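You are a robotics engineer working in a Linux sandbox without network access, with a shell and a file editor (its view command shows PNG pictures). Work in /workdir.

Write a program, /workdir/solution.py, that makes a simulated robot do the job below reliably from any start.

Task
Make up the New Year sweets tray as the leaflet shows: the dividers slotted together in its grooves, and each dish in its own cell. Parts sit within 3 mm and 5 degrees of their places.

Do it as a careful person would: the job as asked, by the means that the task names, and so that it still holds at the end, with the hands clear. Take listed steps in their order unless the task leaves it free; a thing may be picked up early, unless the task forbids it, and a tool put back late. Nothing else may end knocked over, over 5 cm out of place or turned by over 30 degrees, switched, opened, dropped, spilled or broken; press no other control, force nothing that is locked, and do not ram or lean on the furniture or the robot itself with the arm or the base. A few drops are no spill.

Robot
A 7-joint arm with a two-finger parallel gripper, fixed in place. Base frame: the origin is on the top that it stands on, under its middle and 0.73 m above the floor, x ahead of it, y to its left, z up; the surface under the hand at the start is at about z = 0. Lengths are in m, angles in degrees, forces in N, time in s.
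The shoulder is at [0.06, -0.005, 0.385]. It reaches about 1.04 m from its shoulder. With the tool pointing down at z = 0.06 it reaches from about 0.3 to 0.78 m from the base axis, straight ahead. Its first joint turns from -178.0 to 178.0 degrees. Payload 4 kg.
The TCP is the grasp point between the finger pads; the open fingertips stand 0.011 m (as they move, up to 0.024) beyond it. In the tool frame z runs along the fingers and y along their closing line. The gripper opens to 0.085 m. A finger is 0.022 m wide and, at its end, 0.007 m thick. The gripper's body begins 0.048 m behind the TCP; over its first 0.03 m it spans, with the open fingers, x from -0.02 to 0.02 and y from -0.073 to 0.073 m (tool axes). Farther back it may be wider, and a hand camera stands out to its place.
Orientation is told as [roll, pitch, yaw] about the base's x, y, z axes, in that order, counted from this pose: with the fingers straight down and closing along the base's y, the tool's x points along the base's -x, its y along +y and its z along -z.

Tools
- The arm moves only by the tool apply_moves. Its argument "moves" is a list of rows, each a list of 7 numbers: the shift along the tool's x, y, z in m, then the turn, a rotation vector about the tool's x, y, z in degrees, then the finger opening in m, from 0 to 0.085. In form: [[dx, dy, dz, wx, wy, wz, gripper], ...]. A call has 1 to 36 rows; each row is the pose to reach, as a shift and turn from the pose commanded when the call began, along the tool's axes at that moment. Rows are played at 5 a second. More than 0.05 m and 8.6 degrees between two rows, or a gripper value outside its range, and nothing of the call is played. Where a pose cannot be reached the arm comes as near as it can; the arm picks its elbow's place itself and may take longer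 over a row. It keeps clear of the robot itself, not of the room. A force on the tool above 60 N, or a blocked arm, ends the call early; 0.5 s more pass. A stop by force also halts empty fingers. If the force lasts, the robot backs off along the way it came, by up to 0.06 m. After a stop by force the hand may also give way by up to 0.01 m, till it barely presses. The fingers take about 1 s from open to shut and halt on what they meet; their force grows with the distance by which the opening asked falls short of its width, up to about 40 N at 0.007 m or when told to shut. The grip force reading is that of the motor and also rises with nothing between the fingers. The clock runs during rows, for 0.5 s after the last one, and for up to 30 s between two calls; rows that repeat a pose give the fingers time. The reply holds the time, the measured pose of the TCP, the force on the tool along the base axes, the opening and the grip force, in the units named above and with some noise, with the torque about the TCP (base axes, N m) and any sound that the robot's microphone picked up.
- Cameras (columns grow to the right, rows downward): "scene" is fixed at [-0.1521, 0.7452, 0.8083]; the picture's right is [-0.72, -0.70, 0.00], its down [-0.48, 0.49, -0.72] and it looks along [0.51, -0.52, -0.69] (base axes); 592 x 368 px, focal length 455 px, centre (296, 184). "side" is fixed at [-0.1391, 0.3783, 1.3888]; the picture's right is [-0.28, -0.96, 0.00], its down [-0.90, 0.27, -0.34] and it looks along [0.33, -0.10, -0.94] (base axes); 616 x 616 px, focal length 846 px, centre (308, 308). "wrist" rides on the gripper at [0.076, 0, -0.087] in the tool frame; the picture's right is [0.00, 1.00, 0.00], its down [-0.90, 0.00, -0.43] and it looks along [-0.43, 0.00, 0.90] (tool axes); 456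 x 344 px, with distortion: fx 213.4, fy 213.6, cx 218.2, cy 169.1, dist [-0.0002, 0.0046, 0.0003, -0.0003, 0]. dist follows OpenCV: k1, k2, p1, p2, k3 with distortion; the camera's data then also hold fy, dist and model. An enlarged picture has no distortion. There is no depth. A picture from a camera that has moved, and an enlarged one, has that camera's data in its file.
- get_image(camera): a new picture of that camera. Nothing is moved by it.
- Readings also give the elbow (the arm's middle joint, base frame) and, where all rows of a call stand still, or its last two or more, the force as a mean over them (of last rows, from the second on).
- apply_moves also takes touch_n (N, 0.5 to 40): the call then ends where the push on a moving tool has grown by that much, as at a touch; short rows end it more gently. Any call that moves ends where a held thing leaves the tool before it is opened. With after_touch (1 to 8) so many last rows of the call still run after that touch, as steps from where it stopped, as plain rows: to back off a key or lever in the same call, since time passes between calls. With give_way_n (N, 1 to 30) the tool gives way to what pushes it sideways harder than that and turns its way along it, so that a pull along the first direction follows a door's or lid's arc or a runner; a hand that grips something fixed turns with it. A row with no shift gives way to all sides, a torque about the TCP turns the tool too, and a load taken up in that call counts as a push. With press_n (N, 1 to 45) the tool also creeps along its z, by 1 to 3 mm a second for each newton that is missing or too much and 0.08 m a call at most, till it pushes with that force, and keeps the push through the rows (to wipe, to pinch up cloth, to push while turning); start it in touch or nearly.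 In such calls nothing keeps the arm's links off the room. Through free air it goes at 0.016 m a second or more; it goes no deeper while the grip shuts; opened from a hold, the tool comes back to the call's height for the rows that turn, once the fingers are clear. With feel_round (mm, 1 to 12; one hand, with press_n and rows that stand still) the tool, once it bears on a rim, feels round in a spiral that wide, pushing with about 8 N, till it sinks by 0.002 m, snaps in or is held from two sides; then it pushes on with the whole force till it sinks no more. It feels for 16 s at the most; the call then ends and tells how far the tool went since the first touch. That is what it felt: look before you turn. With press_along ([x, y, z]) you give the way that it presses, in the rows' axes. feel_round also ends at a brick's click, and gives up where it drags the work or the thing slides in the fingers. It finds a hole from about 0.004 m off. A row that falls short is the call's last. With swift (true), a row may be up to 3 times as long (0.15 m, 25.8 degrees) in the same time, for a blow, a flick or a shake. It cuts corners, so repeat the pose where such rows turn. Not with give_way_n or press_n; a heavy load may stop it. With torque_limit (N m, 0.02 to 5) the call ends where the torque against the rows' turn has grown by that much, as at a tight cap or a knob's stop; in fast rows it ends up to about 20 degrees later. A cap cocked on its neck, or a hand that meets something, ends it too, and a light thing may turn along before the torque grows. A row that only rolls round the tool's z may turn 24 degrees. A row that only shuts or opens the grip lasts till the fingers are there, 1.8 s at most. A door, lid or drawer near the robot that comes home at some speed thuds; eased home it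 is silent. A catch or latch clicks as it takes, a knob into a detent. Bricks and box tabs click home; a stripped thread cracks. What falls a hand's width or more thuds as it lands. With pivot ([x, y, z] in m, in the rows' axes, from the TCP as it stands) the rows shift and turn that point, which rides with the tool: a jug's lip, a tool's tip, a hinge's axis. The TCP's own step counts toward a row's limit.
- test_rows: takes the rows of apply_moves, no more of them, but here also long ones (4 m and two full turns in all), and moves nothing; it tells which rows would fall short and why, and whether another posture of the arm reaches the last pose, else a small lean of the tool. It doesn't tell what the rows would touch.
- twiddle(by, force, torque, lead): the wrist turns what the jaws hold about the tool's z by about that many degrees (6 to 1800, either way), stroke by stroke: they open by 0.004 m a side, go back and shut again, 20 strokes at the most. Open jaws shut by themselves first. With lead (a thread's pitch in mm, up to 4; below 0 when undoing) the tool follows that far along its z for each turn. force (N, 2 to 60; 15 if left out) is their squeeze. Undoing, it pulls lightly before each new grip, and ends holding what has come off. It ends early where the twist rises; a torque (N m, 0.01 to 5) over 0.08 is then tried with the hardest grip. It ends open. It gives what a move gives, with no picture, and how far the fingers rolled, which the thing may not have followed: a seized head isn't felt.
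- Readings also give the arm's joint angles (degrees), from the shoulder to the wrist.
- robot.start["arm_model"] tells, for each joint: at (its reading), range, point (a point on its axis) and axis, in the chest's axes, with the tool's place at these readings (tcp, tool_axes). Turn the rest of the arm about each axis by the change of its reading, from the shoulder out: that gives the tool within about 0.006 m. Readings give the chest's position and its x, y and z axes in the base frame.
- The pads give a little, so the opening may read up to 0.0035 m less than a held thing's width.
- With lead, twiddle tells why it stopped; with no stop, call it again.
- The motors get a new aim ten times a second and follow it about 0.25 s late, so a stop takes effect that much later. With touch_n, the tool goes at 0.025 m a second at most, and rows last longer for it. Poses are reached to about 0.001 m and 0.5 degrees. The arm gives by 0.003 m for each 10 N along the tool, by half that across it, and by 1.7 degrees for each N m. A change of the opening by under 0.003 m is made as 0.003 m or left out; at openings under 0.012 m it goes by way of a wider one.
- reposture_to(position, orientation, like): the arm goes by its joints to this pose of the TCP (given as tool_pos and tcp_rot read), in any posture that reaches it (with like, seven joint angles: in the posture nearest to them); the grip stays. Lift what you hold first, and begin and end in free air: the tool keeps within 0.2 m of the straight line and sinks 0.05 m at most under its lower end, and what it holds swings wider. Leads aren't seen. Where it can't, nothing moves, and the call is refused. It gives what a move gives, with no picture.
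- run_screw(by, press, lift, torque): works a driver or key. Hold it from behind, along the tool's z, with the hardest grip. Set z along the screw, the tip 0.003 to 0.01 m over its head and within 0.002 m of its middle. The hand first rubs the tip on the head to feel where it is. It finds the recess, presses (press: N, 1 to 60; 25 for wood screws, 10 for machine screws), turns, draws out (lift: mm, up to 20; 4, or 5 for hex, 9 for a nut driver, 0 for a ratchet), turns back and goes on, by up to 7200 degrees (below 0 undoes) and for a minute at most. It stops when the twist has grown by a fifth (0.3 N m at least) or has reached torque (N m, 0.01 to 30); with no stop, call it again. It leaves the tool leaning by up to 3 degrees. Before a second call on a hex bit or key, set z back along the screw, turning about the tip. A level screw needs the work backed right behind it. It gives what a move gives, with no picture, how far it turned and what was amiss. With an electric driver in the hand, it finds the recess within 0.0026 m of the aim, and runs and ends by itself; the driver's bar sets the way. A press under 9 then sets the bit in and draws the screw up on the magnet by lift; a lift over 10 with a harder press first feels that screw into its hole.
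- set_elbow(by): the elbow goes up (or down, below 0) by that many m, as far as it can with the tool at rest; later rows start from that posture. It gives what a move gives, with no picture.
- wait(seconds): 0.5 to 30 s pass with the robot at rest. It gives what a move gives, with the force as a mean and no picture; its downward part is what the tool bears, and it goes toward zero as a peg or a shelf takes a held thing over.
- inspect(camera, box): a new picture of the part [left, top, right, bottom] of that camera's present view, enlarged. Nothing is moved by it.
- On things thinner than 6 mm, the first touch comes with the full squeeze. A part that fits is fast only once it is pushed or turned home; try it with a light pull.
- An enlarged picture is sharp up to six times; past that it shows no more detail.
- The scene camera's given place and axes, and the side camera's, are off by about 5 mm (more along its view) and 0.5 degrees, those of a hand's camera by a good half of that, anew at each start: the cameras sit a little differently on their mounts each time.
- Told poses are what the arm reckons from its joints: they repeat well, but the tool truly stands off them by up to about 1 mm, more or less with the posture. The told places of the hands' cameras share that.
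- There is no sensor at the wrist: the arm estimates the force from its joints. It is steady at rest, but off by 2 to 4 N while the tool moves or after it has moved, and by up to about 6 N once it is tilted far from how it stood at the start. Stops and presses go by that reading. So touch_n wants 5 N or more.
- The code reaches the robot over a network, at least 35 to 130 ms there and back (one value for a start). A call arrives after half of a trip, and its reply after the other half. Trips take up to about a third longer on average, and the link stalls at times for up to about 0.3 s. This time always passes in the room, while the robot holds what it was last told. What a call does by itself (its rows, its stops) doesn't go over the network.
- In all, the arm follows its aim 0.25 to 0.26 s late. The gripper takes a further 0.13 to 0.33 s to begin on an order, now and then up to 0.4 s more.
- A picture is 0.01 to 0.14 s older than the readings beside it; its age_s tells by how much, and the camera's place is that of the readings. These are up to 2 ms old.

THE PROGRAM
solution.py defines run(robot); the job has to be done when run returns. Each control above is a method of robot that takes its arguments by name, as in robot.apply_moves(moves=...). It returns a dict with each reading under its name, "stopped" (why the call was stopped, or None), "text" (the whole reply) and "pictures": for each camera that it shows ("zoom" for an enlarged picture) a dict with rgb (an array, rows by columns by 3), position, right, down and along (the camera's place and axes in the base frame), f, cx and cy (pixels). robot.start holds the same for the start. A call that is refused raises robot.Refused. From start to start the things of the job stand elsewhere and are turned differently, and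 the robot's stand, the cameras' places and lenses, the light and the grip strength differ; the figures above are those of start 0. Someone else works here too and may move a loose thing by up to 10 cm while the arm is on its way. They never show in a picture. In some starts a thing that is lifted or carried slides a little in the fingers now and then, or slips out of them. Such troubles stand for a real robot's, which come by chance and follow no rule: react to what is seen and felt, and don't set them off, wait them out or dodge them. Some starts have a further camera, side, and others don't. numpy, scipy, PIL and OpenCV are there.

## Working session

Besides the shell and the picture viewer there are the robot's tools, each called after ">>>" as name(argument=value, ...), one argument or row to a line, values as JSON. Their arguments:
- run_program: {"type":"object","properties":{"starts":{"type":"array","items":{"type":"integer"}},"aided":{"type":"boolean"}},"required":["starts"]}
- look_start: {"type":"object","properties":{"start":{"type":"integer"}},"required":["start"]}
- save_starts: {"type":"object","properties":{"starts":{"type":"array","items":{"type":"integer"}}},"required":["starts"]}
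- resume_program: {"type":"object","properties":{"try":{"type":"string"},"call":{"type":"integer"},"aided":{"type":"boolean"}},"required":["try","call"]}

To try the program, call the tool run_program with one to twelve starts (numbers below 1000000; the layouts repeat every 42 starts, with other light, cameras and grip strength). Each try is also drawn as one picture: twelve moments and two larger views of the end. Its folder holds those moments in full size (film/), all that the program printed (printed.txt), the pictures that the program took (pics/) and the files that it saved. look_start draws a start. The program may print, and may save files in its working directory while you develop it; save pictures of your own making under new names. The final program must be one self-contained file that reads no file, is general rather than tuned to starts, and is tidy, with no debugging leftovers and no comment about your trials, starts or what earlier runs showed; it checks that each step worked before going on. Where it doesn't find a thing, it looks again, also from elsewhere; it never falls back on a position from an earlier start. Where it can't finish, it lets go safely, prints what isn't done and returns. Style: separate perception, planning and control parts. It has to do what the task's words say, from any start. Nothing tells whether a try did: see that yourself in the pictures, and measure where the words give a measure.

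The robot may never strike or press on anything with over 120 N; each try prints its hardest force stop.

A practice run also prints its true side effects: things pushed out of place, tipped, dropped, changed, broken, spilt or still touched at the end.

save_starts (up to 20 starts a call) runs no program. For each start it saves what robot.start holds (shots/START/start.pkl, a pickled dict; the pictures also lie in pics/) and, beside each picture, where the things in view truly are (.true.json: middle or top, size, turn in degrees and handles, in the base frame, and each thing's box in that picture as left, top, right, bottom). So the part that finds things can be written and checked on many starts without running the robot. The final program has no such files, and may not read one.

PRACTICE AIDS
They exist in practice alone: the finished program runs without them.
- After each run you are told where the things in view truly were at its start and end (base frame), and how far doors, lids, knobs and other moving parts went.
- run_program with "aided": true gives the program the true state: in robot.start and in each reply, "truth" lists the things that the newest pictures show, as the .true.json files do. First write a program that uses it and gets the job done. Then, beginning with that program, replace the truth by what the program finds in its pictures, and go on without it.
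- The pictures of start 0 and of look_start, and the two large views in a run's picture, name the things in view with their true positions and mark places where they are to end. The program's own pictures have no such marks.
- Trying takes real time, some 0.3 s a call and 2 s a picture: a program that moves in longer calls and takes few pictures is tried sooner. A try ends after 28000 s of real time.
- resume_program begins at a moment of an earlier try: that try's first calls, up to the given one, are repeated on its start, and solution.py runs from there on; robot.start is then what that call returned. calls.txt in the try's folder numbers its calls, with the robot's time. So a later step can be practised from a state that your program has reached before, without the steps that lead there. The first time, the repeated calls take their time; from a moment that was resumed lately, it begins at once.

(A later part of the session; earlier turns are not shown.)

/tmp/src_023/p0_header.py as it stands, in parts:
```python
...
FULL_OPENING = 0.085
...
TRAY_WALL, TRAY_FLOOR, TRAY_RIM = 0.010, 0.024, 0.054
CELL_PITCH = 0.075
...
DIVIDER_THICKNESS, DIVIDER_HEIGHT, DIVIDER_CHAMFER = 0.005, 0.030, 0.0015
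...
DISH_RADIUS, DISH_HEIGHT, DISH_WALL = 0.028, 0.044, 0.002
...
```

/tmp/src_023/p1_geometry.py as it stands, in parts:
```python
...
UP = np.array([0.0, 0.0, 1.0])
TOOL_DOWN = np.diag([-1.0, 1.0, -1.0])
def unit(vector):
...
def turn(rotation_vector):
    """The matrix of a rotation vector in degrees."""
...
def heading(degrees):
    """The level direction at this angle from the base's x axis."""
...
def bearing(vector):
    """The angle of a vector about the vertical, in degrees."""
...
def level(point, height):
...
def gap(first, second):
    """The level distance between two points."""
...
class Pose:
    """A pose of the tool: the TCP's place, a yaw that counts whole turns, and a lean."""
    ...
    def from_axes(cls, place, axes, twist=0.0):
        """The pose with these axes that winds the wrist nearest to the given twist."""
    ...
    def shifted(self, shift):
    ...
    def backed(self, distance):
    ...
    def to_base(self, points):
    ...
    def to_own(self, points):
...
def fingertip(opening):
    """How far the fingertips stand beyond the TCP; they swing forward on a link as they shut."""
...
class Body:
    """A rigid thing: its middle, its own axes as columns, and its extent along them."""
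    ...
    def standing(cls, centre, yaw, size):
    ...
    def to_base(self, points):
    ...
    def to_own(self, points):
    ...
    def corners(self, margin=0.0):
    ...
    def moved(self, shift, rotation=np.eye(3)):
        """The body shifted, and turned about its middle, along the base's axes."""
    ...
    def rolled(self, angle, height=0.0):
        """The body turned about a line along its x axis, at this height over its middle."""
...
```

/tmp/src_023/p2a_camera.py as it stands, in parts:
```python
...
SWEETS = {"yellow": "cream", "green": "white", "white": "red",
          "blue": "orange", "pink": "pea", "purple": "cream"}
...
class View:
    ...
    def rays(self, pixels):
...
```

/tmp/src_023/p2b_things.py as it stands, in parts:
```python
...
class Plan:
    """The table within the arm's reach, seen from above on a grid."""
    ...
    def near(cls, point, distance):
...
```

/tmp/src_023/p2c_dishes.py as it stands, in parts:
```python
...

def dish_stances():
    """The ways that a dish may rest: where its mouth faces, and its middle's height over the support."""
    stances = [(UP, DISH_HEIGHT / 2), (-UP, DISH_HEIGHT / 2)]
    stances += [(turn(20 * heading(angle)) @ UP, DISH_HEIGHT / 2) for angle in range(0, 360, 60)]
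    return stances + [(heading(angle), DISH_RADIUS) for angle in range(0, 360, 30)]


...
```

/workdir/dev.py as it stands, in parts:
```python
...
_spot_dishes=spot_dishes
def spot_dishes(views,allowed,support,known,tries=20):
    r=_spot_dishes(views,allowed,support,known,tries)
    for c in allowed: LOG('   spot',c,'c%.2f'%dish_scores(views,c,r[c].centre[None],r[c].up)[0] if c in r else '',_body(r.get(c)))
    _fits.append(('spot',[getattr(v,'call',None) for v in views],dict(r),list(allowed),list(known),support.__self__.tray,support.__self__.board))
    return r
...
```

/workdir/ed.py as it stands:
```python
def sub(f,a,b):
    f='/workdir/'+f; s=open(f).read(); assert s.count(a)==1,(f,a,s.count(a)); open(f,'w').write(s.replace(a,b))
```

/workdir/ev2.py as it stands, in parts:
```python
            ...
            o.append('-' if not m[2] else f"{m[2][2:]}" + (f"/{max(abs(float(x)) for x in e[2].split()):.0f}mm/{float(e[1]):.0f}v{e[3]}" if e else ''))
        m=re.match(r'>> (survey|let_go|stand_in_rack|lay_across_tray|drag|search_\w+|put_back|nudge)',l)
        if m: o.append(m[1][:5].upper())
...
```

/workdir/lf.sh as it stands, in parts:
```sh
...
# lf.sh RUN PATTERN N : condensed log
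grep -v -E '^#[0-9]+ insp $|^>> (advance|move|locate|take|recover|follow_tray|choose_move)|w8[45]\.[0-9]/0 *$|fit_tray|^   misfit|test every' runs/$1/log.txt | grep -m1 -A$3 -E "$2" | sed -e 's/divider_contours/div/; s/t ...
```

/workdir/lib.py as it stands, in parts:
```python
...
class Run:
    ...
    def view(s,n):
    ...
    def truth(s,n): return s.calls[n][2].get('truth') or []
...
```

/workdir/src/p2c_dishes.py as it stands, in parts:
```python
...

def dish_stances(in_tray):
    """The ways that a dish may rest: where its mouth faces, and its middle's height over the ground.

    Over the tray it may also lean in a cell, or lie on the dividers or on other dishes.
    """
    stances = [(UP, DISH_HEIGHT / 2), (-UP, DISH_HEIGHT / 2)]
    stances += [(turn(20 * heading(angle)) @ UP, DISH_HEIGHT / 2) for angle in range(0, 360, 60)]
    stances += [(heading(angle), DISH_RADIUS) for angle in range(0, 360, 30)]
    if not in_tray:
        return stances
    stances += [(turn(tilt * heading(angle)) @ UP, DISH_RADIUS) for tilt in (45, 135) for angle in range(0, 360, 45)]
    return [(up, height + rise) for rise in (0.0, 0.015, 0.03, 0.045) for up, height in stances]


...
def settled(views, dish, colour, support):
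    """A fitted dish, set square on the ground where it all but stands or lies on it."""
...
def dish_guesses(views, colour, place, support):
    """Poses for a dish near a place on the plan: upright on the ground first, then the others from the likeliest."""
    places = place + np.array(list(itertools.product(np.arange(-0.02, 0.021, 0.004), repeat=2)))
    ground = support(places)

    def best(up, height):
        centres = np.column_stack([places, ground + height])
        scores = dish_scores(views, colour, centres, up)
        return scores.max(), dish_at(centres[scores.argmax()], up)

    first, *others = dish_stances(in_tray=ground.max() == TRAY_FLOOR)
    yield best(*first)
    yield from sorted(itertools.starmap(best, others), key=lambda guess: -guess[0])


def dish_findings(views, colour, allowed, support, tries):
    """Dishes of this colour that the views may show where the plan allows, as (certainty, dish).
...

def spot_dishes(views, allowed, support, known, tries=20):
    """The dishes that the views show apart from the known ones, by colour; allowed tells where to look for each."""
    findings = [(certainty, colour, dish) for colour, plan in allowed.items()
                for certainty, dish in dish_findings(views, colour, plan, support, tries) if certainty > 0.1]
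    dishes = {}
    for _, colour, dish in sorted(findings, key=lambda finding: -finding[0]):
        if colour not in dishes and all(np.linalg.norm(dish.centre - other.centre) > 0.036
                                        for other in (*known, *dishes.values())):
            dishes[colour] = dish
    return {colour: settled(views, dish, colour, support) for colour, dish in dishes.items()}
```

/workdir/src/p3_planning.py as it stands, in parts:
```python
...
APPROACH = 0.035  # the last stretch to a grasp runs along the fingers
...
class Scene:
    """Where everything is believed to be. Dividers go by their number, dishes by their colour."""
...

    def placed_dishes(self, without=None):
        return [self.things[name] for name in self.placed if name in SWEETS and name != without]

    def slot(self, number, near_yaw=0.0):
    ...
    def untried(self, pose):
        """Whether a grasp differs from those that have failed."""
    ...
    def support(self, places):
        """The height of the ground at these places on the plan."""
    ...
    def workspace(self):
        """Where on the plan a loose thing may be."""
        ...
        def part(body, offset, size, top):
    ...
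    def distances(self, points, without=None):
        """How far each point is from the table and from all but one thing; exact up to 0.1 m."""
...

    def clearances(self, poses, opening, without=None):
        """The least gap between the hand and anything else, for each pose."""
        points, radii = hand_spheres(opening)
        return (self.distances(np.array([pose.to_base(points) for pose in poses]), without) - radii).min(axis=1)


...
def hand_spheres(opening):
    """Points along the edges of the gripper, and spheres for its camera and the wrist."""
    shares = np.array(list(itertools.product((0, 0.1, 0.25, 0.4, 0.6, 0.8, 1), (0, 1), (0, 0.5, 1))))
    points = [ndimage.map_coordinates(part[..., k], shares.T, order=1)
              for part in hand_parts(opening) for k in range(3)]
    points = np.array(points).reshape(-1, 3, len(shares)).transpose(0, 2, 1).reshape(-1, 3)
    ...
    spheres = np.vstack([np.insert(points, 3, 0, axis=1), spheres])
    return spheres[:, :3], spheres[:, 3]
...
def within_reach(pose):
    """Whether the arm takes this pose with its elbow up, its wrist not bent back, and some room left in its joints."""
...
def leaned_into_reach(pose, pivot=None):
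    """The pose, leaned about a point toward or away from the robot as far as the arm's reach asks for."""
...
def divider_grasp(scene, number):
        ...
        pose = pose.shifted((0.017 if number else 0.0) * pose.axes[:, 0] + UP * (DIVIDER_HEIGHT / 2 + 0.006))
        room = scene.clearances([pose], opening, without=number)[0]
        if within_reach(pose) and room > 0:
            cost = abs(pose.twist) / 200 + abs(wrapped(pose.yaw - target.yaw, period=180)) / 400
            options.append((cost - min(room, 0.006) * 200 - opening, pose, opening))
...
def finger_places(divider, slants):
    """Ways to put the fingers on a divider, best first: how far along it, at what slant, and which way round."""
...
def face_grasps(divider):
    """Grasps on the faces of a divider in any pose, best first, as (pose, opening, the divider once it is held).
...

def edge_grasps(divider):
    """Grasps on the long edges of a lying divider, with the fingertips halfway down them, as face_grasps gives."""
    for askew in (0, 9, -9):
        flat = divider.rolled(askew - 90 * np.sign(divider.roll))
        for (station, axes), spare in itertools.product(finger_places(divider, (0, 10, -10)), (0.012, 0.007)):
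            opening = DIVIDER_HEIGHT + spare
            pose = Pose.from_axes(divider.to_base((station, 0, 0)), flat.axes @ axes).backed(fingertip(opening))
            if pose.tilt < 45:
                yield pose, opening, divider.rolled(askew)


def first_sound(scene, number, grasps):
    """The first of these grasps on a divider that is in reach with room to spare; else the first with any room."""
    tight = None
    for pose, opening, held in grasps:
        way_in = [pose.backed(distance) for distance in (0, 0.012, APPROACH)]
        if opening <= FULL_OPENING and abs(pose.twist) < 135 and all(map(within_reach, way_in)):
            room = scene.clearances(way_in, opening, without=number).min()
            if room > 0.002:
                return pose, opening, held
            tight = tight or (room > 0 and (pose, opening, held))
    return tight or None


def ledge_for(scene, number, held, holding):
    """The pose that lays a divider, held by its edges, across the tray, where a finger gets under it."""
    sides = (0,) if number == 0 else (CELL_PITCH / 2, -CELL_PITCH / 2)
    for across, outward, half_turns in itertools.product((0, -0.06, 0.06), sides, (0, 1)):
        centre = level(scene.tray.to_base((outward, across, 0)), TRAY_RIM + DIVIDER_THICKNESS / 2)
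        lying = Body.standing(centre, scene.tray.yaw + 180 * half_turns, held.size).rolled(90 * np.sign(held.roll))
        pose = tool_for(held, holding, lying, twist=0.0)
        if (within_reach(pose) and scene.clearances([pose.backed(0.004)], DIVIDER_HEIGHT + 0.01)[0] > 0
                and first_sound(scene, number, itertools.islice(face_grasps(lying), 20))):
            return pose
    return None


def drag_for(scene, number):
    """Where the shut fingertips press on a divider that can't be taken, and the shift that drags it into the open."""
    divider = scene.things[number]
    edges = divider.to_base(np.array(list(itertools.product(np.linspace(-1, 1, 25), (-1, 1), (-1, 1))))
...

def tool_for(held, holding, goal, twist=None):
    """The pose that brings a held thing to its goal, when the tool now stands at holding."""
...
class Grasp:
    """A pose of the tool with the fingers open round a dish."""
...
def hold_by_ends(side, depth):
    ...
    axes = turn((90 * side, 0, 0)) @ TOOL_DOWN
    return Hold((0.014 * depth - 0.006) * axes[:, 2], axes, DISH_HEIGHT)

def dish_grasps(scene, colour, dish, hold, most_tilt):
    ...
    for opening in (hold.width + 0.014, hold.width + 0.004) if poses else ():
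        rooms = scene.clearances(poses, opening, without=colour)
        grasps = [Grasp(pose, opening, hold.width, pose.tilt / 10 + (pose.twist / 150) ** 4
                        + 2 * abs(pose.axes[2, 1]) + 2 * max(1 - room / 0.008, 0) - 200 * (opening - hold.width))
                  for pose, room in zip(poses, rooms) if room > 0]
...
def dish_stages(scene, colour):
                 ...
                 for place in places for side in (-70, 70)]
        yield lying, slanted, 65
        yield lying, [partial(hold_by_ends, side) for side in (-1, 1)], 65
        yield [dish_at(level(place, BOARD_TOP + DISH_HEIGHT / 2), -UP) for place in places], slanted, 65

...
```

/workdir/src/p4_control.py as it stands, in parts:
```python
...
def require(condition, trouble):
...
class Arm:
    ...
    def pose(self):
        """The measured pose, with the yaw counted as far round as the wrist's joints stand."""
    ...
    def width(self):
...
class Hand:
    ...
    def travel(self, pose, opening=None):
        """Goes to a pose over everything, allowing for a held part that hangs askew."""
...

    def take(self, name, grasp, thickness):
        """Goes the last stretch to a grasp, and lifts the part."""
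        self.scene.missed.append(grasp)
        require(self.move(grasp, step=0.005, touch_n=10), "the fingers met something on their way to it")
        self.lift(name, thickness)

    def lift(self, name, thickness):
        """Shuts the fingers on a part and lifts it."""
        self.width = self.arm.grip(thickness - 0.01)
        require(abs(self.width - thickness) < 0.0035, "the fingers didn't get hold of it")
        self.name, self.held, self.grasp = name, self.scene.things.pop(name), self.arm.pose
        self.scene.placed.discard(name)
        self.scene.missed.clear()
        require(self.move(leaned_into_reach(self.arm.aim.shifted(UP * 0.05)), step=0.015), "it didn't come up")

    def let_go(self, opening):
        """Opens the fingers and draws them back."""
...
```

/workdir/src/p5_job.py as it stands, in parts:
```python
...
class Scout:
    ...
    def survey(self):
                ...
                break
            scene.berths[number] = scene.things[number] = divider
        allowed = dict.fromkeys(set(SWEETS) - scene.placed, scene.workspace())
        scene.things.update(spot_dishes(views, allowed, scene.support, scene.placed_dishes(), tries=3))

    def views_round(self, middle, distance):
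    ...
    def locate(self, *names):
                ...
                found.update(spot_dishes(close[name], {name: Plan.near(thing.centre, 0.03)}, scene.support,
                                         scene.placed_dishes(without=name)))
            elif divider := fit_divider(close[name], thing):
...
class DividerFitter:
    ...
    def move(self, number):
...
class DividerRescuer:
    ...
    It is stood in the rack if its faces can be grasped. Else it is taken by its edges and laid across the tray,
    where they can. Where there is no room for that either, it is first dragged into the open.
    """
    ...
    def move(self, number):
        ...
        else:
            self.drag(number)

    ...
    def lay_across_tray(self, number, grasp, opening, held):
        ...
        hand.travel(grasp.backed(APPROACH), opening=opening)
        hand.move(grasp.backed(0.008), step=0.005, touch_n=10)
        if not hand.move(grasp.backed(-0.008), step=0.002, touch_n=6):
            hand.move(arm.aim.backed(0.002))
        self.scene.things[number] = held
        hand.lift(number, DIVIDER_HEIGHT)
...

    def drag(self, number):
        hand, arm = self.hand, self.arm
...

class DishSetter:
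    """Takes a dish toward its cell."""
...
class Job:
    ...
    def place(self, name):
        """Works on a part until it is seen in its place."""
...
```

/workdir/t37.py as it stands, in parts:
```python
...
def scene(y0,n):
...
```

```bash
cd /workdir && cat > t38.py <<'E'
"""re-run all close dish spots of a run; print certainty of right and wrong findings"""
from lib import *
good=[];bad=[]
for d in sorted(glob.glob(f'runs/{sys.argv[1]}*'))[int(sys.argv[2])::2]:
    r=Run(d.split('/')[-1]); out=[]; t0=time.time()
    for f in r.fits:
        if f[0]=='spot' and len(f[1])==2:
            c=f[3][0]; views=[r.view(n) for n in f[1]]; sc=Scene(f[5],f[6])
            t=[t for n in f[1] for t in r.truth(n) if t['name'].startswith(c)]
            # where the zoom was centred
            P=[(v.place,v.rays(v.size/2.)) for v in views]; A=sum(np.eye(3)-np.outer(u,u) for p,u in P); mid=np.linalg.solve(A,sum((np.eye(3)-np.outer(u,u))@p for p,u in P))
            if t and t[-1]['tilt']==0 and abs(t[-1]['centre'][2]-.04)<.007 and gap(mid,t[-1]['centre'])<.01 and np.random.rand()<.8: continue
            F=[x for x in dish_findings(views,c,Plan.near(mid,.03),sc.support,20) if all(np.linalg.norm(x[1].centre-k.centre)>.036 for k in f[4])]
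            if not F:
                if t and gap(mid,t[-1]['centre'])<.03: out.append('%s#%d MISSED'%(c,f[1][0]))
                continue
            cert,x=max(F,key=lambda f:f[0]); x=settled(views,x,c,sc.support)
            e=np.linalg.norm(x.centre-t[-1]['centre'])*1e3 if t else 999
            ok=e<3.5 and abs(x.tilt-t[-1]['tilt'])<8
            (good if ok else bad).append(round(float(cert),2))
            if (cert<.45) if ok else cert>.1: out.append('%s#%d %s c%.2f n%d e%.1f t%.0f/%s'%(c,f[1][0],'ok' if ok else 'BAD',cert,len(F),e,x.tilt,t and t[-1]['tilt']))
    print(r.name,'%.0fs'%(time.time()-t0),'; '.join(out),flush=True)
print('good',sorted(good)[:20],len(good)); print('bad',sorted(bad)[-20:])
E
(python3 t38.py 024 0 > /tmp/a0 2>&1 & python3 t38.py 024 1 > /tmp/a1 2>&1; wait); cat /tmp/a0 /tmp/a1
```

```text
024_start1 21s 
024_start14 29s blue#404 BAD c0.38 n20 e5.9 t171/180; blue#416 ok c0.36 n60 e3.1 t179/180; blue#428 ok c0.37 n60 e2.9 t179/180; pink#516 ok c0.44 n2 e0.8 t0/0; purple#556 BAD c0.81 n2 e999.0 t179/[]
024_start23 19s pink#419 ok c0.45 n2 e0.3 t0/0; purple#480 ok c0.42 n60 e0.7 t90/89
024_start43 7s yellow#136 BAD c0.14 n20 e126.7 t22/89; yellow#150 BAD c0.14 n20 e114.2 t9/89; yellow#162 BAD c0.14 n20 e116.4 t16/89; yellow#173 BAD c0.14 n20 e114.9 t13/89; yellow#184 BAD c0.11 n19 e105.2 t0/89
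024_start7 14s pink#402 ok c0.44 n60 e1.2 t177/180; purple#489 ok c0.41 n20 e3.2 t72/68
good [0.36, 0.37, 0.41, 0.42, 0.44, 0.44, 0.45, 0.47, 0.51, 0.51, 0.53, 0.53, 0.54, 0.54, 0.55, 0.56, 0.56, 0.56, 0.57, 0.57] 67
bad [0.0, 0.0, 0.01, 0.02, 0.09, 0.11, 0.14, 0.14, 0.14, 0.14, 0.38, 0.81]
024_start12 4s 
024_start16 14s yellow#152 BAD c0.15 n20 e59.4 t7/0; yellow#162 BAD c0.16 n20 e9.7 t74/89
024_start3 11s 
024_start6 8s blue#348 BAD c0.11 n13 e9.7 t91/89
024_start9 14s 
good [0.47, 0.49, 0.5, 0.52, 0.54, 0.55, 0.6, 0.6, 0.6, 0.6, 0.6, 0.61, 0.62, 0.62, 0.63, 0.64, 0.64, 0.65, 0.66, 0.66] 43
bad [0.01, 0.01, 0.02, 0.03, 0.11, 0.15, 0.16]
```

```bash
cd /workdir && python3 - <<'E'
from ed import sub
f='src/p2c_dishes.py'
sub(f,'''def dish_stances(in_tray):
    """The ways that a dish may rest: where its mouth faces, and its middle's height over the ground.

    Over the tray it may also lean in a cell, or lie on the dividers or on other dishes.
    """
    stances = [(UP, DISH_HEIGHT / 2), (-UP, DISH_HEIGHT / 2)]
    stances += [(turn(20 * heading(angle)) @ UP, DISH_HEIGHT / 2) for angle in range(0, 360, 60)]
    stances += [(heading(angle), DISH_RADIUS) for angle in range(0, 360, 30)]
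    if not in_tray:
        return stances
    stances += [(turn(tilt * heading(angle)) @ UP, DISH_RADIUS) for tilt in (45, 135) for angle in range(0, 360, 45)]
    return [(up, height + rise) for rise in (0.0, 0.015, 0.03, 0.045) for up, height in stances]
''','''def dish_stances():
    """The ways that a dish may rest, also on other things: where its mouth faces, and its middle's height."""
    for rise, (tilt, count) in itertools.product((0.0, 0.02, 0.04), ((0, 1), (20, 6), (50, 8), (90, 12), (135, 8), (180, 1))):
        for angle in np.arange(count) * 360 / count:
            yield turn(tilt * heading(angle)) @ UP, rise + (DISH_RADIUS if 30 < tilt < 150 else DISH_HEIGHT / 2)
''')
sub(f,'''    for rise, (tilt, count) in itertools.product((0.0, 0.02, 0.04), ((0, 1), (20, 6), (50, 8), (90, 12), (135, 8), (180, 1))):
''','''    tilts = {0: 1, 20: 6, 50: 8, 90: 12, 135: 8, 180: 1}  # each in so many directions
    for rise, (tilt, count) in itertools.product((0.0, 0.02, 0.04), tilts.items()):
''')
sub(f,'dish_stances(in_tray=ground.max() == TRAY_FLOOR)','dish_stances()')
sub(f,'np.arange(-0.02, 0.021, 0.004)','np.arange(-0.02, 0.021, 0.005)')
sub(f,'''def spot_dishes(views, allowed, support, known, tries=20):
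    """The dishes that the views show apart from the known ones, by colour; allowed tells where to look for each."""
    findings = [(certainty, colour, dish) for colour, plan in allowed.items()
                for certainty, dish in dish_findings(views, colour, plan, support, tries) if certainty > 0.1]
''','''def spot_dishes(views, allowed, support, known, roughly=False):
    """The dishes that the views show apart from the known ones, by colour; allowed tells where to look for each."""
    tries, least = (3, 0.1) if roughly else (20, 0.25)
    findings = [(certainty, colour, dish) for colour, plan in allowed.items()
                for certainty, dish in dish_findings(views, colour, plan, support, tries) if certainty > least]
''')
sub('dev.py','''known,tries=20):
    r=_spot_dishes(views,allowed,support,known,tries)''','''known,roughly=False):
    r=_spot_dishes(views,allowed,support,known,roughly)''')
f='src/p5_job.py'
sub(f,'''        allowed = dict.fromkeys(set(SWEETS) - scene.placed, scene.workspace())
        scene.things.update(spot_dishes(views, allowed, scene.support, scene.placed_dishes(), tries=3))
''','''        allowed = dict.fromkeys(set(SWEETS) - scene.placed, scene.workspace())
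        scene.things.update(spot_dishes(views, allowed, scene.support, scene.dishes(without=allowed), roughly=True))
''')
sub(f,'scene.placed_dishes(without=name)','scene.dishes(without=[name])')
f='src/p3_planning.py'
sub(f,'''    def placed_dishes(self, without=None):
        return [self.things[name] for name in self.placed if name in SWEETS and name != without]
''','''    def dishes(self, without):
        return [thing for name, thing in self.things.items() if name in SWEETS and name not in without]
''')
sub(f,'(0.014 * depth - 0.006) * axes[:, 2]','(0.024 * depth - 0.016) * axes[:, 2]')
sub(f,'''        yield lying, slanted, 65
        yield lying, [partial(hold_by_ends, side) for side in (-1, 1)], 65
''','''        yield lying, slanted + [partial(hold_by_ends, side) for side in (-1, 1)], 65
''')
sub(f,'''    def clearances(self, poses, opening, without=None):
        """The least gap between the hand and anything else, for each pose."""
        points, radii = hand_spheres(opening)
        return (self.distances(np.array([pose.to_base(points) for pose in poses]), without) - radii).min(axis=1)
''','''    def clearances(self, poses, opening, width, without=None):
        """The least gap between the hand and anything else, for each pose, while the fingers shut to this width."""
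        openings = np.linspace(opening, width, int(np.ceil((opening - width) / 0.015)) + 1)
        points, radii = map(np.concatenate, zip(*map(hand_spheres, openings)))
        return (self.distances(np.array([pose.to_base(points) for pose in poses]), without) - radii).min(axis=1)
''')
sub(f,'''    """Points along the edges of the gripper, and spheres for its camera and the wrist."""
    shares = np.array(list(itertools.product((0, 0.1, 0.25, 0.4, 0.6, 0.8, 1), (0, 1), (0, 0.5, 1))))
''','''    """Points on the gripper, closest together at the front of its parts, and spheres for its camera and the wrist."""
    shares = np.array([*itertools.product([0], np.linspace(0, 1, 4), np.linspace(0, 1, 6)),
                       *itertools.product((0.1, 0.25, 0.4, 0.6, 0.8, 1), (0, 1), (0, 0.5, 1))])
''')
sub(f,'scene.clearances([pose], opening, without=number)','scene.clearances([pose], opening, DIVIDER_THICKNESS, number)')
sub(f,'scene.clearances(poses, opening, without=colour)','scene.clearances(poses, opening, hold.width, colour)')
E
grep -n clearances src/*.py; sed -i 's/sc.support,20)/sc.support,20)/' t38.py; (python3 t38.py 024 0 > /tmp/a0 2>&1 & python3 t38.py 024 1 > /tmp/a1 2>&1; wait); cat /tmp/a0 /tmp/a1;  python3 t37.py 0 centre corner lying upside tilt flipb
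```

```text
src/p3_planning.py:100:    def clearances(self, poses, opening, width, without=None):
src/p3_planning.py:186:        room = scene.clearances([pose], opening, DIVIDER_THICKNESS, number)[0]
src/p3_planning.py:235:            room = scene.clearances(way_in, opening, without=number).min()
src/p3_planning.py:249:        if (within_reach(pose) and scene.clearances([pose.backed(0.004)], DIVIDER_HEIGHT + 0.01)[0] > 0
src/p3_planning.py:273:                if all(map(within_reach, ends)) and scene.clearances(ends, 0.0, without=number).min() > 0.002:
src/p3_planning.py:335:        rooms = scene.clearances(poses, opening, hold.width, colour)
024_start1 24s 
024_start14 33s blue#404 BAD c0.42 n20 e6.0 t170/180; blue#416 ok c0.39 n60 e2.9 t179/180; blue#428 ok c0.40 n60 e2.9 t178/180; purple#556 BAD c0.81 n2 e999.0 t179/[]
024_start23 21s pink#419 ok c0.45 n2 e0.3 t0/0; purple#480 ok c0.43 n60 e0.7 t90/89
024_start43 8s yellow#136 BAD c0.14 n20 e112.5 t43/89; yellow#150 BAD c0.17 n20 e113.6 t12/89; yellow#162 BAD c0.12 n20 e113.9 t7/89; yellow#173 BAD c0.14 n20 e114.4 t15/89; yellow#184 BAD c0.15 n20 e114.8 t7/89
024_start7 14s 
good [0.39, 0.4, 0.43, 0.45, 0.45, 0.46, 0.47, 0.5, 0.52, 0.53, 0.53, 0.55, 0.56, 0.56, 0.56, 0.56, 0.57, 0.6, 0.6, 0.6] 60
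bad [0.0, 0.0, 0.01, 0.02, 0.1, 0.12, 0.14, 0.14, 0.15, 0.17, 0.42, 0.81]
024_start12 4s 
024_start16 14s yellow#162 ok c0.33 n20 e1.8 t90/89
024_start3 11s white#310 BAD c0.10 n3 e93.1 t90/89
024_start6 7s blue#348 BAD c0.37 n19 e3.8 t99/89
024_start9 9s 
good [0.33, 0.46, 0.48, 0.49, 0.54, 0.55, 0.6, 0.6, 0.6, 0.6, 0.61, 0.62, 0.63, 0.64, 0.64, 0.66, 0.66, 0.66, 0.67, 0.67] 42
bad [0.0, 0.01, 0.02, 0.08, 0.1, 0.37]
centre C(t0/0) C(t0/0) C(t0/0) C(t0/0) C(t0/0) C(t10/10) C(t0/0) C(t0/0) C(t0/0) C(t0/0) C(t0/0) C(t0/0) 0.6s
corner C(t0/0) C(t0/0) C(t0/0) C(t0/0) C(t0/0) C(t5/5) C(t0/0) C(t0/0) C(t0/0) C(t0/0) C(t5/5) C(t0/0) 1.1s
lying E(t0/0) E(t0/0) E(t0/0) E(t0/0) E(t0/0) E(t0/0) E(t0/0) E(t0/0) E(t0/0) E(t0/0) E(t0/0) E(t0/0) 2.2s
upside L(t25/65) L(t25/65) L(t25/65) L(t35/55) L(t25/65) L(t25/65) L(t25/65) L(t25/65) L(t35/55) L(t25/65) L(t35/55) L(t35/55) 6.9s
tilt B(t24/25) C(t36/10) C(t39/10) C(t39/10) B(t10/35) C(t17/10) B(t23/25) C(t36/0) C(t38/10) C(t42/0) B(t4/25) C(t20/0) 0.6s
flipb L(t65/25) L(t65/25) L(t25/65) L(t25/65) L(t65/25) L(t25/65) L(t65/25) L(t65/25) L(t65/25) L(t25/65) L(t25/65) L(t25/65) 2.8s
```

```bash
cd /workdir && python3 - <<'E'
from ed import sub
f='src/p3_planning.py'
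sub(f,'''        grasps = [Grasp(pose, opening, hold.width, pose.tilt / 10 + (pose.twist / 150) ** 4
''','''        grasps = [Grasp(pose, opening, hold.width, pose.tilt / 10 + (pose.tilt / 45) ** 2 + (pose.twist / 150) ** 4
''')
E
python3 t37.py 0 flipb
for a in "45 2" "65 1"; do set -- $a; echo "== $a"; grep -n -E 'DROP|spot_fallen|>> (stand_in|lay_across|drag)|SETBACK' runs/022_start$1/log.txt | cut -c1-150 | head -40; done
```

```text
flipb L(t45/45) L(t45/45) L(t45/45) L(t45/45) L(t45/45) L(t45/45) L(t45/45) L(t45/45) L(t45/45) L(t45/45) L(t45/45) L(t45/45) 2.4s
== 45 2
84:DROP 0
87:!! SETBACK it slipped out of the fingers
113:   spot_fallen_divider s0.51 [317.9 254.0 54.5] y88.94 t7.8@-91 err[-0.1 -1.0 -0.5] true y-91 t8 roll0
128:>> stand_in_rack 0
216:DROP 1
219:!! SETBACK it slipped out of the fingers
241:   spot_fallen_divider s0.20 [346.2 121.6 26.4] y-178.73 t0.2@-179 err[-0.8 3.6 -0.6] true y1 t15 roll0
261:!! SETBACK the fingers didn't get hold of it
283:   spot_fallen_divider s0.54 [350.9 86.3 13.9] y-177.92 t90.0@-88 err[-0.1 0.3 -1.1] true y2 t90 roll-90
286:>> lay_across_tray 1
292:!! SETBACK the fingers didn't get hold of it
305:   spot_fallen_divider s0.61 [351.2 86.5 13.6] y2.12 t90.0@-88 err[0.2 0.5 -1.4] true y2 t90 roll90
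308:>> lay_across_tray 1
314:!! SETBACK the fingers didn't get hold of it
327:   spot_fallen_divider s0.62 [351.3 86.4 13.6] y2.20 t90.0@-88 err[0.3 0.4 -1.4] true y2 t90 roll90
330:>> lay_across_tray 1
336:!! SETBACK the fingers didn't get hold of it
350:   spot_fallen_divider s0.63 [351.2 86.4 13.8] y2.09 t90.0@-88 err[0.2 0.4 -1.2] true y2 t90 roll90
353:>> lay_across_tray 1
359:!! SETBACK the fingers didn't get hold of it
== 65 1
84:DROP 0
87:!! SETBACK it slipped out of the fingers
113:   spot_fallen_divider s0.49 [454.7 137.3 25.8] y-103.93 t90.0@-14 err[-0.3 0.3 -0.2] true y-104 t90 roll-90
116:>> lay_across_tray 0
123:!! SETBACK it didn't come up
142:   spot_fallen_divider s0.52 [458.7 136.3 25.9] y-104.10 t90.0@-14 err[-0.3 0.3 -0.1] true y-104 t90 roll-90
145:>> lay_across_tray 0
171:   spot_fallen_divider s0.57 [311.8 148.5 56.9] y179.94 t90.0@90 err[-0.2 0.5 -0.1] true y0 t90 roll90
174:>> stand_in_rack 0
208:!! SETBACK it slipped out of the fingers
230:   spot_fallen_divider s0.28 [440.3 146.7 31.4] y90.03 t15.5@-0 err[-1.7 0.7 0.4] true y90 t12 roll16
233:>> stand_in_rack 0
323:DROP 1
326:!! SETBACK it slipped out of the fingers
339:   spot_fallen_divider s0.66 [342.0 -5.3 13.6] y-1.72 t90.0@-92 err[-0.0 0.7 -1.4] true y-2 t90 roll90
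342:>> drag 1
358:   spot_fallen_divider s0.72 [341.8 -5.6 13.6] y-1.79 t90.0@-92 err[-0.2 0.4 -1.4] true y-2 t90 roll90
361:>> drag 1
377:   spot_fallen_divider s0.72 [342.0 -5.9 13.8] y-1.79 t90.0@-92 err[-0.0 0.1 -1.2] true y-2 t90 roll90
380:>> drag 1
396:   spot_fallen_divider s0.73 [342.2 -6.0 13.7] y-1.74 t90.0@-92 err[0.2 0.0 -1.3] true y-2 t90 roll90
399:>> drag 1
415:   spot_fallen_divider s0.73 [341.9 -6.4 13.8] y-1.77 t90.0@-92 err[-0.1 0.6 -1.2] true y-2 t90 roll90
418:>> drag 1
434:   spot_fallen_divider s0.72 [341.7 -6.7 13.5] y-1.77 t90.0@-92 err[-0.3 0.3 -1.5] true y-2 t90 roll90
437:>> drag 1
453:   spot_fallen_divider s0.72 [341.6 -6.7 13.7] y-1.79 t90.0@-92 err[-0.4 0.3 -1.3] true y-2 t90 roll90
456:>> drag 1
472:   spot_fallen_divider s0.72 [341.8 -7.2 13.8] y-1.83 t90.0@-92 err[-0.2 0.8 -1.2] true y-2 t90 roll90
475:>> drag 1
481:!! SETBACK the left short divider wouldn't go into its place
```

```bash
cd /workdir && c() { sed -n "$2" runs/022_start$1/log.txt | grep -v -E '^#[0-9]+ insp *$|^>> (advance|move|locate|take|recover|follow_tray)' | sed -e 's/stopped in row/row/; s/the commanded pose is now the measured one//' | cut -c1-190; echo; }; c 45 241,262p; c 45 286,292p; c 65 116,124p; c 65 145,155p; c 65 174,209p | head -24; c 65 342,348p
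```

```text
   spot_fallen_divider s0.20 [346.2 121.6 26.4] y-178.73 t0.2@-179 err[-0.8 3.6 -0.6] true y1 t15 roll0
#144 t269 n0 [346.9 119.1 188.9] [-0.1,0.0,74.4] F[2,-1,-1] w85.2/0  
#145 t272 n12 [346.0 121.5 197.8] [0.0,0.2,135.0] F[1,0,-1] w85.2/0  
#148 t278 n24 [346.7 121.7 197.8] [0.2,-0.2,-77.1] F[1,0,-1] w85.2/0  
#149 t280 n7 [345.9 122.2 197.7] [-0.3,0.2,-45.1] F[0,0,-1] w85.2/0  
   fit fit_divider divider_contours share 0.70 d[-0.3 -0.1 0.9] [346.5 121.8 27.3] y-178.52 t1.0@-179 err[-0.5 3.8 0.3] true y1 t15
   offset 1 163.50
>> pick 1
#152 t286 n23 [363.3 122.5 83.0] [-0.2,-0.1,-178.4] F[2,-1,-1] w30.0/0  
   fit pick divider_contours share 0.85 d[0.0 0.1 0.0] [346.5 121.7 27.3] y-178.80 t1.0@-179 err[-0.5 3.7 0.3] true y1 t15
#154 t288 n8T [363.2 122.1 48.1] [-0.2,-0.1,-178.4] F[1,-1,0] w30.0/0  
#155 t294 n3 [363.8 124.4 48.5] [-0.4,-0.1,-179.1] F[1,3,1] w15.1/32  long[313,242,39]y90 short[347,119,27]y0 lacqu[313,242,33]y-90
!! SETBACK the fingers didn't get hold of it

>> lay_across_tray 1
#172 t327 n19 [385.3 87.5 72.5] [0.2,0.2,-177.9] F[1,-1,0] w37.7/0  
#173 t328 n7T [385.7 88.0 70.9] [0.0,0.2,-177.9] F[2,-2,0] w37.7/0 row 3: TOUCH 
#174 t330 n22T [385.4 87.9 70.8] [-0.1,0.4,-177.9] F[2,-2,0] w37.7/0 row 3: TOUCH 
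#175 t331 n2 [385.2 87.7 73.2] [-0.1,0.4,-177.9] F[2,-1,-2] w37.7/0  
#176 t332 n3 [385.3 87.7 73.1] [-0.1,0.4,-177.9] F[2,-1,-2] w19.7/0  
!! SETBACK the fingers didn't get hold of it

>> lay_across_tray 0
#65 t141 n0 [403.3 144.1 189.2] [0.1,0.1,-25.3] F[1,0,0] w85.3/0  
#66 t145 n15 [455.0 139.2 83.0] [0.0,-2.5,-103.9] F[1,1,0] w41.8/0  
#67 t147 n7T [454.7 138.2 56.1] [0.0,-2.5,-103.8] F[0,-1,0] w41.8/0  
#68 t150 n9T [455.5 137.7 42.2] [0.2,-2.4,-103.8] F[-1,0,4] w41.8/0  
#69 t152 n3 [458.3 137.5 43.6] [0.6,-1.9,-104.1] F[1,-3,8] w30.1/24  long[459,136,26]y-104t90
#70 t154 n5 [455.6 137.7 90.5] [0.0,-2.2,-103.9] F[0,-2,-2] w30.1/24  long[456,136,73]y-104t91
!! SETBACK it didn't come up

>> lay_across_tray 0
#84 t185 n0 [455.2 136.7 189.1] [-0.1,0.0,71.1] F[3,0,0] w85.3/0  
#85 t191 n23 [457.4 138.3 105.6] [1.0,-1.3,-143.9] F[1,0,2] w42.5/0  
#86 t193 n8 [459.1 137.9 82.9] [-0.3,-1.8,-104.4] F[1,-1,1] w42.5/0  
#87 t195 n7T [458.6 136.6 56.7] [0.0,-1.8,-104.0] F[0,-1,1] w42.5/0  
#88 t198 n10T [458.8 137.0 42.3] [0.2,-1.8,-104.1] F[0,0,6] w42.5/0  
#89 t199 n3 [461.6 137.0 43.7] [0.8,-1.7,-104.1] F[4,-1,6] w30.1/24  long[462,136,26]y-104t89 sweet[591,145,133]y-90
#90 t201 n5 [458.4 136.4 90.8] [0.2,-1.8,-104.0] F[2,-1,0] w30.1/23  long[459,135,74]y-104t90
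#91 t206 n19 [310.7 148.8 104.2] [0.8,0.2,-0.1] F[0,-2,1] w30.1/22  long[312,149,87]y0t89
#92 t208 n12T [311.2 148.1 73.7] [0.8,0.2,-0.2] F[1,-1,-1] w30.1/23 row 12: TOUCH long[312,148,57]y0t90
>> let_go

>> stand_in_rack 0
#104 t236 n24 [312.4 168.9 101.0] [50.1,0.1,179.9] F[1,-4,1] w80.3/0  
#105 t238 n9T [311.9 141.8 78.1] [50.1,0.1,179.8] F[-2,-3,2] w80.3/0  
#106 t241 n3 [311.9 142.0 78.1] [50.1,0.1,179.9] F[-2,-3,2] w4.7/26  long[312,126,65]y0t50
#107 t243 n5 [311.5 141.7 128.3] [50.1,0.1,179.9] F[-1,-2,0] w4.7/26  long[312,126,115]y0t50
#108 t248 n23 [439.6 146.2 104.1] [0.1,-0.1,-90.5] F[1,0,1] w4.7/26  long[440,145,83]y90
   fit measure_held_divider divider_contours share 1.00 d[0.0 -0.3 -0.0] [439.6 146.0 80.3] y-90.63 t0.1@89 err[-0.4 1.0 -2.7] true y90 t0
#110 t249 n4 [440.0 145.9 80.0] [0.1,-0.1,-90.0] F[1,-1,0] w4.7/26  long[440,145,59]y90
#111 t253 n13T [440.3 145.6 51.9] [0.1,0.0,-90.0] F[1,0,2] w4.7/26 row 13: TOUCH long[441,145,31]y90
>> let_go
#112 t254 n3 [440.2 145.6 51.9] [0.1,0.0,-90.0] F[1,0,2] w16.1/0  
#113 t256 n5 [440.4 145.6 86.7] [0.2,0.0,-90.0] F[0,1,2] w16.1/0  
#114 t258 n9 [440.6 145.4 244.8] [-0.1,0.1,-45.1] F[0,-1,0] w84.9/0  
#117 t264 n24 [440.0 146.2 244.5] [0.1,-0.2,167.1] F[0,-1,1] w84.9/0  
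#118 t266 n7 [440.0 145.0 244.2] [-0.4,0.2,135.0] F[-1,-1,0] w84.9/0  
   fit fit_divider divider_contours share 0.91 d[-0.3 -0.0 2.8] [440.3 145.7 30.9] y-90.04 t0.2@90 err[-0.7 0.7 -0.1] true y90 t0
   offset 0 127.87
>> pick 0
#121 t273 n23 [440.1 145.8 87.0] [0.1,-0.2,-90.1] F[3,1,2] w30.1/0  
   fit pick divider_contours share 0.99 d[0.0 0.1 0.0] [440.3 145.7 31.0] y-90.09 t0.0@0 err[-0.7 0.7 0.0] true y90 t0
#123 t275 n9T [440.0 145.7 52.0] [0.1,-0.2,-90.1] F[1,-1,0] w30.1/0  
#124 t277 n3 [440.0 145.7 52.2] [0.1,-0.2,-90.1] F[1,-1,0] w4.7/26  long[440,145,31]y90
#125 t279 n5 [440.2 145.3 102.3] [0.2,-0.2,-90.1] F[2,0,1] w0.0/22 row 5: the held thing left the tool;  long[442,146,31]y90t12
!! SETBACK it slipped out of the fingers
>> drag 1
#208 t451 n22 [342.0 -1.1 105.4] [-0.3,0.0,166.8] F[1,-2,2] w0.0/23  
#209 t455 n13 [341.3 -12.7 60.5] [0.1,-0.2,88.4] F[2,0,0] w0.0/23  
#210 t457 n15T [342.3 -13.1 41.0] [0.1,-0.2,88.4] F[2,0,2] w0.0/19 row 9: TOUCH short[342,-6,14]y-2t90 short[370,-135,31]y0
#211 t459 n6 [341.0 -30.0 40.6] [0.1,-0.6,88.4] F[4,4,7] w0.0/18  short[342,-6,15]y-2t91
#212 t461 n5 [340.8 -31.3 73.3] [0.1,-0.3,88.4] F[1,0,1] w0.0/23  short[342,-6,15]y-2t90 short[370,-135,31]y0
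```

```bash
cd /workdir && python3 - <<'E'
from ed import sub
f='src/p3_planning.py'
s=open(f).read()
a=s.index('def edge_grasps(divider):'); b=s.index('def tool_for(')
s=s[:a]+'''def edge_grasps(divider):
    """Grasps on the long edges of a lying divider, with the fingertips halfway down them, as face_grasps gives."""
    slope = divider.roll - 90 * np.sign(divider.roll)
    for askew in (0, -np.clip(slope, -15, 15), -np.clip(slope, -30, 30), 9, -9):
        flat = divider.rolled(askew - 90 * np.sign(divider.roll))
        depth = DIVIDER_HEIGHT / 2 * abs(np.sin(np.radians(askew)))
        for (station, axes), spare in itertools.product(finger_places(divider, (0, 10, -10)), (0.012, 0.007)):
            opening = DIVIDER_HEIGHT + spare
            pose = Pose.from_axes(flat.to_base((station, 0, -depth)), flat.axes @ axes).backed(fingertip(opening))
            if pose.tilt < 45:
                yield pose, opening, divider.rolled(askew) if abs(askew) < 10 else divider


def first_sound(scene, number, grasps):
    """The first of these grasps on a divider that is in reach with room to spare; else the first with any room.

    After each miss it asks for more room beside the fingers.
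    """
    tight, wary = None, 0.004 * len(scene.missed)
    for pose, opening, held in grasps:
        way_in = [pose.backed(distance) for distance in (0, 0.012, APPROACH)]
        if opening <= FULL_OPENING and abs(pose.twist) < 135 and scene.untried(pose) and all(map(within_reach, way_in)):
            width = np.ptp(pose.to_own(held.corners())[:, 1])
            lag = fingertip(opening) - fingertip(width)
            room = min(scene.clearances(way_in, opening + wary, opening, number).min(),
                       scene.clearances([pose.backed(-lag)], opening, width, number)[0])
            if room > 0.002:
                return pose, opening, held
            tight = tight or (room > 0 and (pose, opening, held))
    return tight or None


def ledge_for(scene, number, held, holding):
    """The pose that lays a divider, held by its edges, across the tray, where a finger gets under it."""
    sides = (0,) if number == 0 else (CELL_PITCH / 2, -CELL_PITCH / 2)
    for across, outward, half_turns in itertools.product((0, -0.06, 0.06), sides, (0, 1)):
        centre = level(scene.tray.to_base((outward, across, 0)), TRAY_RIM + DIVIDER_THICKNESS / 2)
        lying = Body.standing(centre, scene.tray.yaw + 180 * half_turns, held.size).rolled(90 * np.sign(held.roll))
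        pose = tool_for(held, holding, lying, twist=0.0)
        if (within_reach(pose) and scene.clearances([pose.backed(0.004)], DIVIDER_HEIGHT + 0.01, DIVIDER_HEIGHT)[0] > 0
                and first_sound(scene, number, itertools.islice(face_grasps(lying), 20))):
            return pose
    return None


def skin_of(divider):
    return divider.to_base(np.array(list(itertools.product(np.linspace(-1, 1, 41), (-1, 1), np.linspace(-1, 1, 7))))
                           * divider.size / 2)


def pushing_pose(scene, number, shift):
    """Where the shut fingers go down behind a divider to push it by this shift; None where there is no room."""
    divider, way = scene.things[number], unit(shift)
    frame = Body.standing(divider.centre, bearing(way), divider.size)
    skin = frame.to_own(skin_of(divider))
    for aside, share, yaw in itertools.product((0, -0.006, 0.006, -0.012, 0.012), (0.3, 0.6), (0, 180, 90, 270)):
        ahead = skin[np.abs(skin[:, 1] - aside) < 0.008]
        if not len(ahead):
            continue
        rear = ahead[ahead[:, 0] < ahead[:, 0].min() + 0.006]
        tips = frame.to_base((rear[:, 0].min() - 0.018, aside, min(rear[:, 2].min() + share * np.ptp(rear[:, 2]),
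                                                                  rear[:, 2].max() - 0.003)))
        pose = Pose.from_axes(tips, turn(UP * (frame.yaw + yaw)) @ TOOL_DOWN).backed(fingertip(0))
        path = [pose.shifted(part * (shift + 0.007 * way)) for part in np.linspace(0, 1, 6)] + [pose.backed(0.02)]
        if (abs(pose.twist) < 135 and scene.untried(pose) and all(map(within_reach, path))
                and scene.clearances(path, 0.0, 0.0, number).min() > 0.001):
            return pose
    return None


def push_for(scene, number):
    """A push that brings a divider to where it can be taken, or else any push, as (pose, the divider's shift)."""
    divider, anyhow = scene.things[number], None
    skin = skin_of(divider)
    snug = min(scene.distances(skin, without=number).min(), 0) - 0.002
    for distance, angle in itertools.product((0.02, 0.04, 0.06, 0.08), (90, -90, 0, 180)):
        shift = distance * heading(divider.yaw + angle)
        if scene.distances(skin + np.linspace(0, 1, 9)[:, None, None] * shift, without=number).min() < snug:
            continue
        if pose := pushing_pose(scene, number, shift):
            pushed = divider.moved(0.8 * shift)
            if first_sound(scene, number, itertools.chain(edge_grasps(pushed), face_grasps(pushed))):
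                return pose, shift
            anyhow = pose, shift
    return anyhow


'''+s[b:]
open(f,'w').write(s)
sub(f,"        if within_reach(pose) and room > 0:\n            cost = abs(pose.twist)","        if within_reach(pose) and room > 0 and scene.untried(pose):\n            cost = abs(pose.twist)")
f='src/p4_control.py'
sub(f,'''    def take(self, name, grasp, thickness):
        """Goes the last stretch to a grasp, and lifts the part."""
        self.scene.missed.append(grasp)
        require(self.move(grasp, step=0.005, touch_n=10), "the fingers met something on their way to it")
        self.lift(name, thickness)
''','''    def take(self, name, grasp, thickness):
        """Goes the last stretch to a grasp, and lifts the part."""
        self.scene.missed.append(grasp)
        require(self.move(grasp, step=0.005, touch_n=10), "the fingers met something on their way to it")
        self.lift(name, thickness)

    def feel_down(self, pose):
        """Goes the last stretch to a pose that has the fingertips just over the ground, and makes sure of that by touch."""
        self.scene.missed.append(pose)
        self.move(pose.backed(0.008), step=0.005, touch_n=10)
        if not self.move(pose.backed(-0.003), step=0.002, touch_n=6):
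            require(pose.to_own(self.arm.pose.place)[2] > -0.003, "the fingers met something on their way to it")
            self.move(self.arm.aim.backed(0.002))
''')
sub(f,'''        require(self.move(leaned_into_reach(self.arm.aim.shifted(UP * 0.05)), step=0.015), "it didn't come up")
''','''        self.move(leaned_into_reach(self.arm.aim.shifted(UP * 0.05)), step=0.015)
        require(self.arm.pose.place[2] > self.grasp.place[2] + 0.03, "it didn't come up")
''')
sub(f,'''        """Goes the last stretch to a pose that has the fingertips just over the ground, and makes sure of that by touch."""''','''        """Goes the last stretch to a pose with the fingertips just over the ground, feeling for that ground."""''')
f='src/p5_job.py'
sub(f,'''        hand.move(grasp.backed(0.008), step=0.005, touch_n=10)
        if not hand.move(grasp.backed(-0.008), step=0.002, touch_n=6):
            hand.move(arm.aim.backed(0.002))
''','''        hand.feel_down(grasp)
''')
s=open(f).read()
a=s.index('    def drag(self, number):'); b=s.index('class DishSetter')
s=s[:a]+'''    def push(self, number):
        hand, arm, scene = self.hand, self.arm, self.scene
        plan = push_for(scene, number)
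        require(plan, "there is no room to take it")
        pose, shift = plan
        hand.travel(pose.backed(APPROACH), opening=0.0)
        hand.feel_down(pose)
        hand.move(arm.aim.shifted(shift + 0.007 * unit(shift)), step=0.005, touch_n=10)
        hand.move(arm.aim.shifted(-0.004 * unit(shift)), arm.aim.shifted(-0.004 * unit(shift)).backed(APPROACH), step=0.01)
        scene.things[number] = scene.things[number].moved(shift)
        scene.missed.clear()


'''+s[b:]
s=s.replace("self.drag(number)","self.push(number)").replace("it is first dragged into the open","it is first pushed into the open")
open(f,'w').write(s)
sub(f,'''        hand.move(arm.aim.shifted(-0.004 * unit(shift)), arm.aim.shifted(-0.004 * unit(shift)).backed(APPROACH), step=0.01)
''','''        clear = arm.aim.shifted(-0.004 * unit(shift))
        hand.move(clear, clear.backed(APPROACH), step=0.01)
''')
sub(f,'''                scene.things[number] = divider
                return
''','''                corners = divider.corners()
                sunk = scene.support(corners[:, :2]).min() - corners[:, 2].min()
                scene.things[number] = divider.moved(UP * max(sunk, 0))
                return
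''')
E
sed -i 's/lay_across_tray|drag/lay_across_tray|push/' ev2.py; sed -i "s/'drag'/'push'/" ev.py; cat t24.py; sed -n '/def first_sound/,/return tight/p' src/p3_planning.py | tail -12
```

```text
from lib import *
res=pickle.load(open('/tmp/res%s.pkl'%sys.argv[1],'rb'))
def show(g,d): return 'None' if not g else 'st%.0f tilt%.0f tw%.0f op%.0f room%.1f'%(d.to_own(g[0].place)[0]*1e3,g[0].tilt,g[0].twist,g[1]*1e3,1e3*sc.clearances([g[0]],g[1],without=number)[0])
for r,number,last,ns,sc,T in drops(sys.argv[1]):
    d=Body(*res[r.name,number]); t0=time.time()
    if number: sc.things[0]=sc.slot(0) if d.centre[2]<.03 or gap(d.centre,sc.tray.centre)>.15 else sc.berths[0]
    sc.things[number]=d
    F=first_sound(sc,number,face_grasps(d)); W=first_sound(sc,number,edge_grasps(d)); L=None
    print(r.name[9:],number,'roll%.0f'%d.roll,'std' if abs(d.roll)<1 and d.tilt<2 and divider_grasp(sc,number) else '','F',show(F,d),'W',show(W,d),end=' ')
    if W:
        del sc.things[number]
        if number: sc.things[0]=sc.slot(0)
        L=ledge_for(sc,number,d,W[0]); print('L',L and ((L.place-sc.tray.centre)*1e3).round(),end=' ')
    if not(F or W):
        D=drag_for(sc,number); print('D',D and (d.to_own(D[0].place)*1e3).round(),D and (D[1]*1e3).round(),end=' ')
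    print('%.1fs'%(time.time()-t0))
    tight, wary = None, 0.004 * len(scene.missed)
    for pose, opening, held in grasps:
        way_in = [pose.backed(distance) for distance in (0, 0.012, APPROACH)]
        if opening <= FULL_OPENING and abs(pose.twist) < 135 and scene.untried(pose) and all(map(within_reach, way_in)):
            width = np.ptp(pose.to_own(held.corners())[:, 1])
            lag = fingertip(opening) - fingertip(width)
            room = min(scene.clearances(way_in, opening + wary, opening, number).min(),
                       scene.clearances([pose.backed(-lag)], opening, width, number)[0])
            if room > 0.002:
                return pose, opening, held
            tight = tight or (room > 0 and (pose, opening, held))
    return tight or None
```

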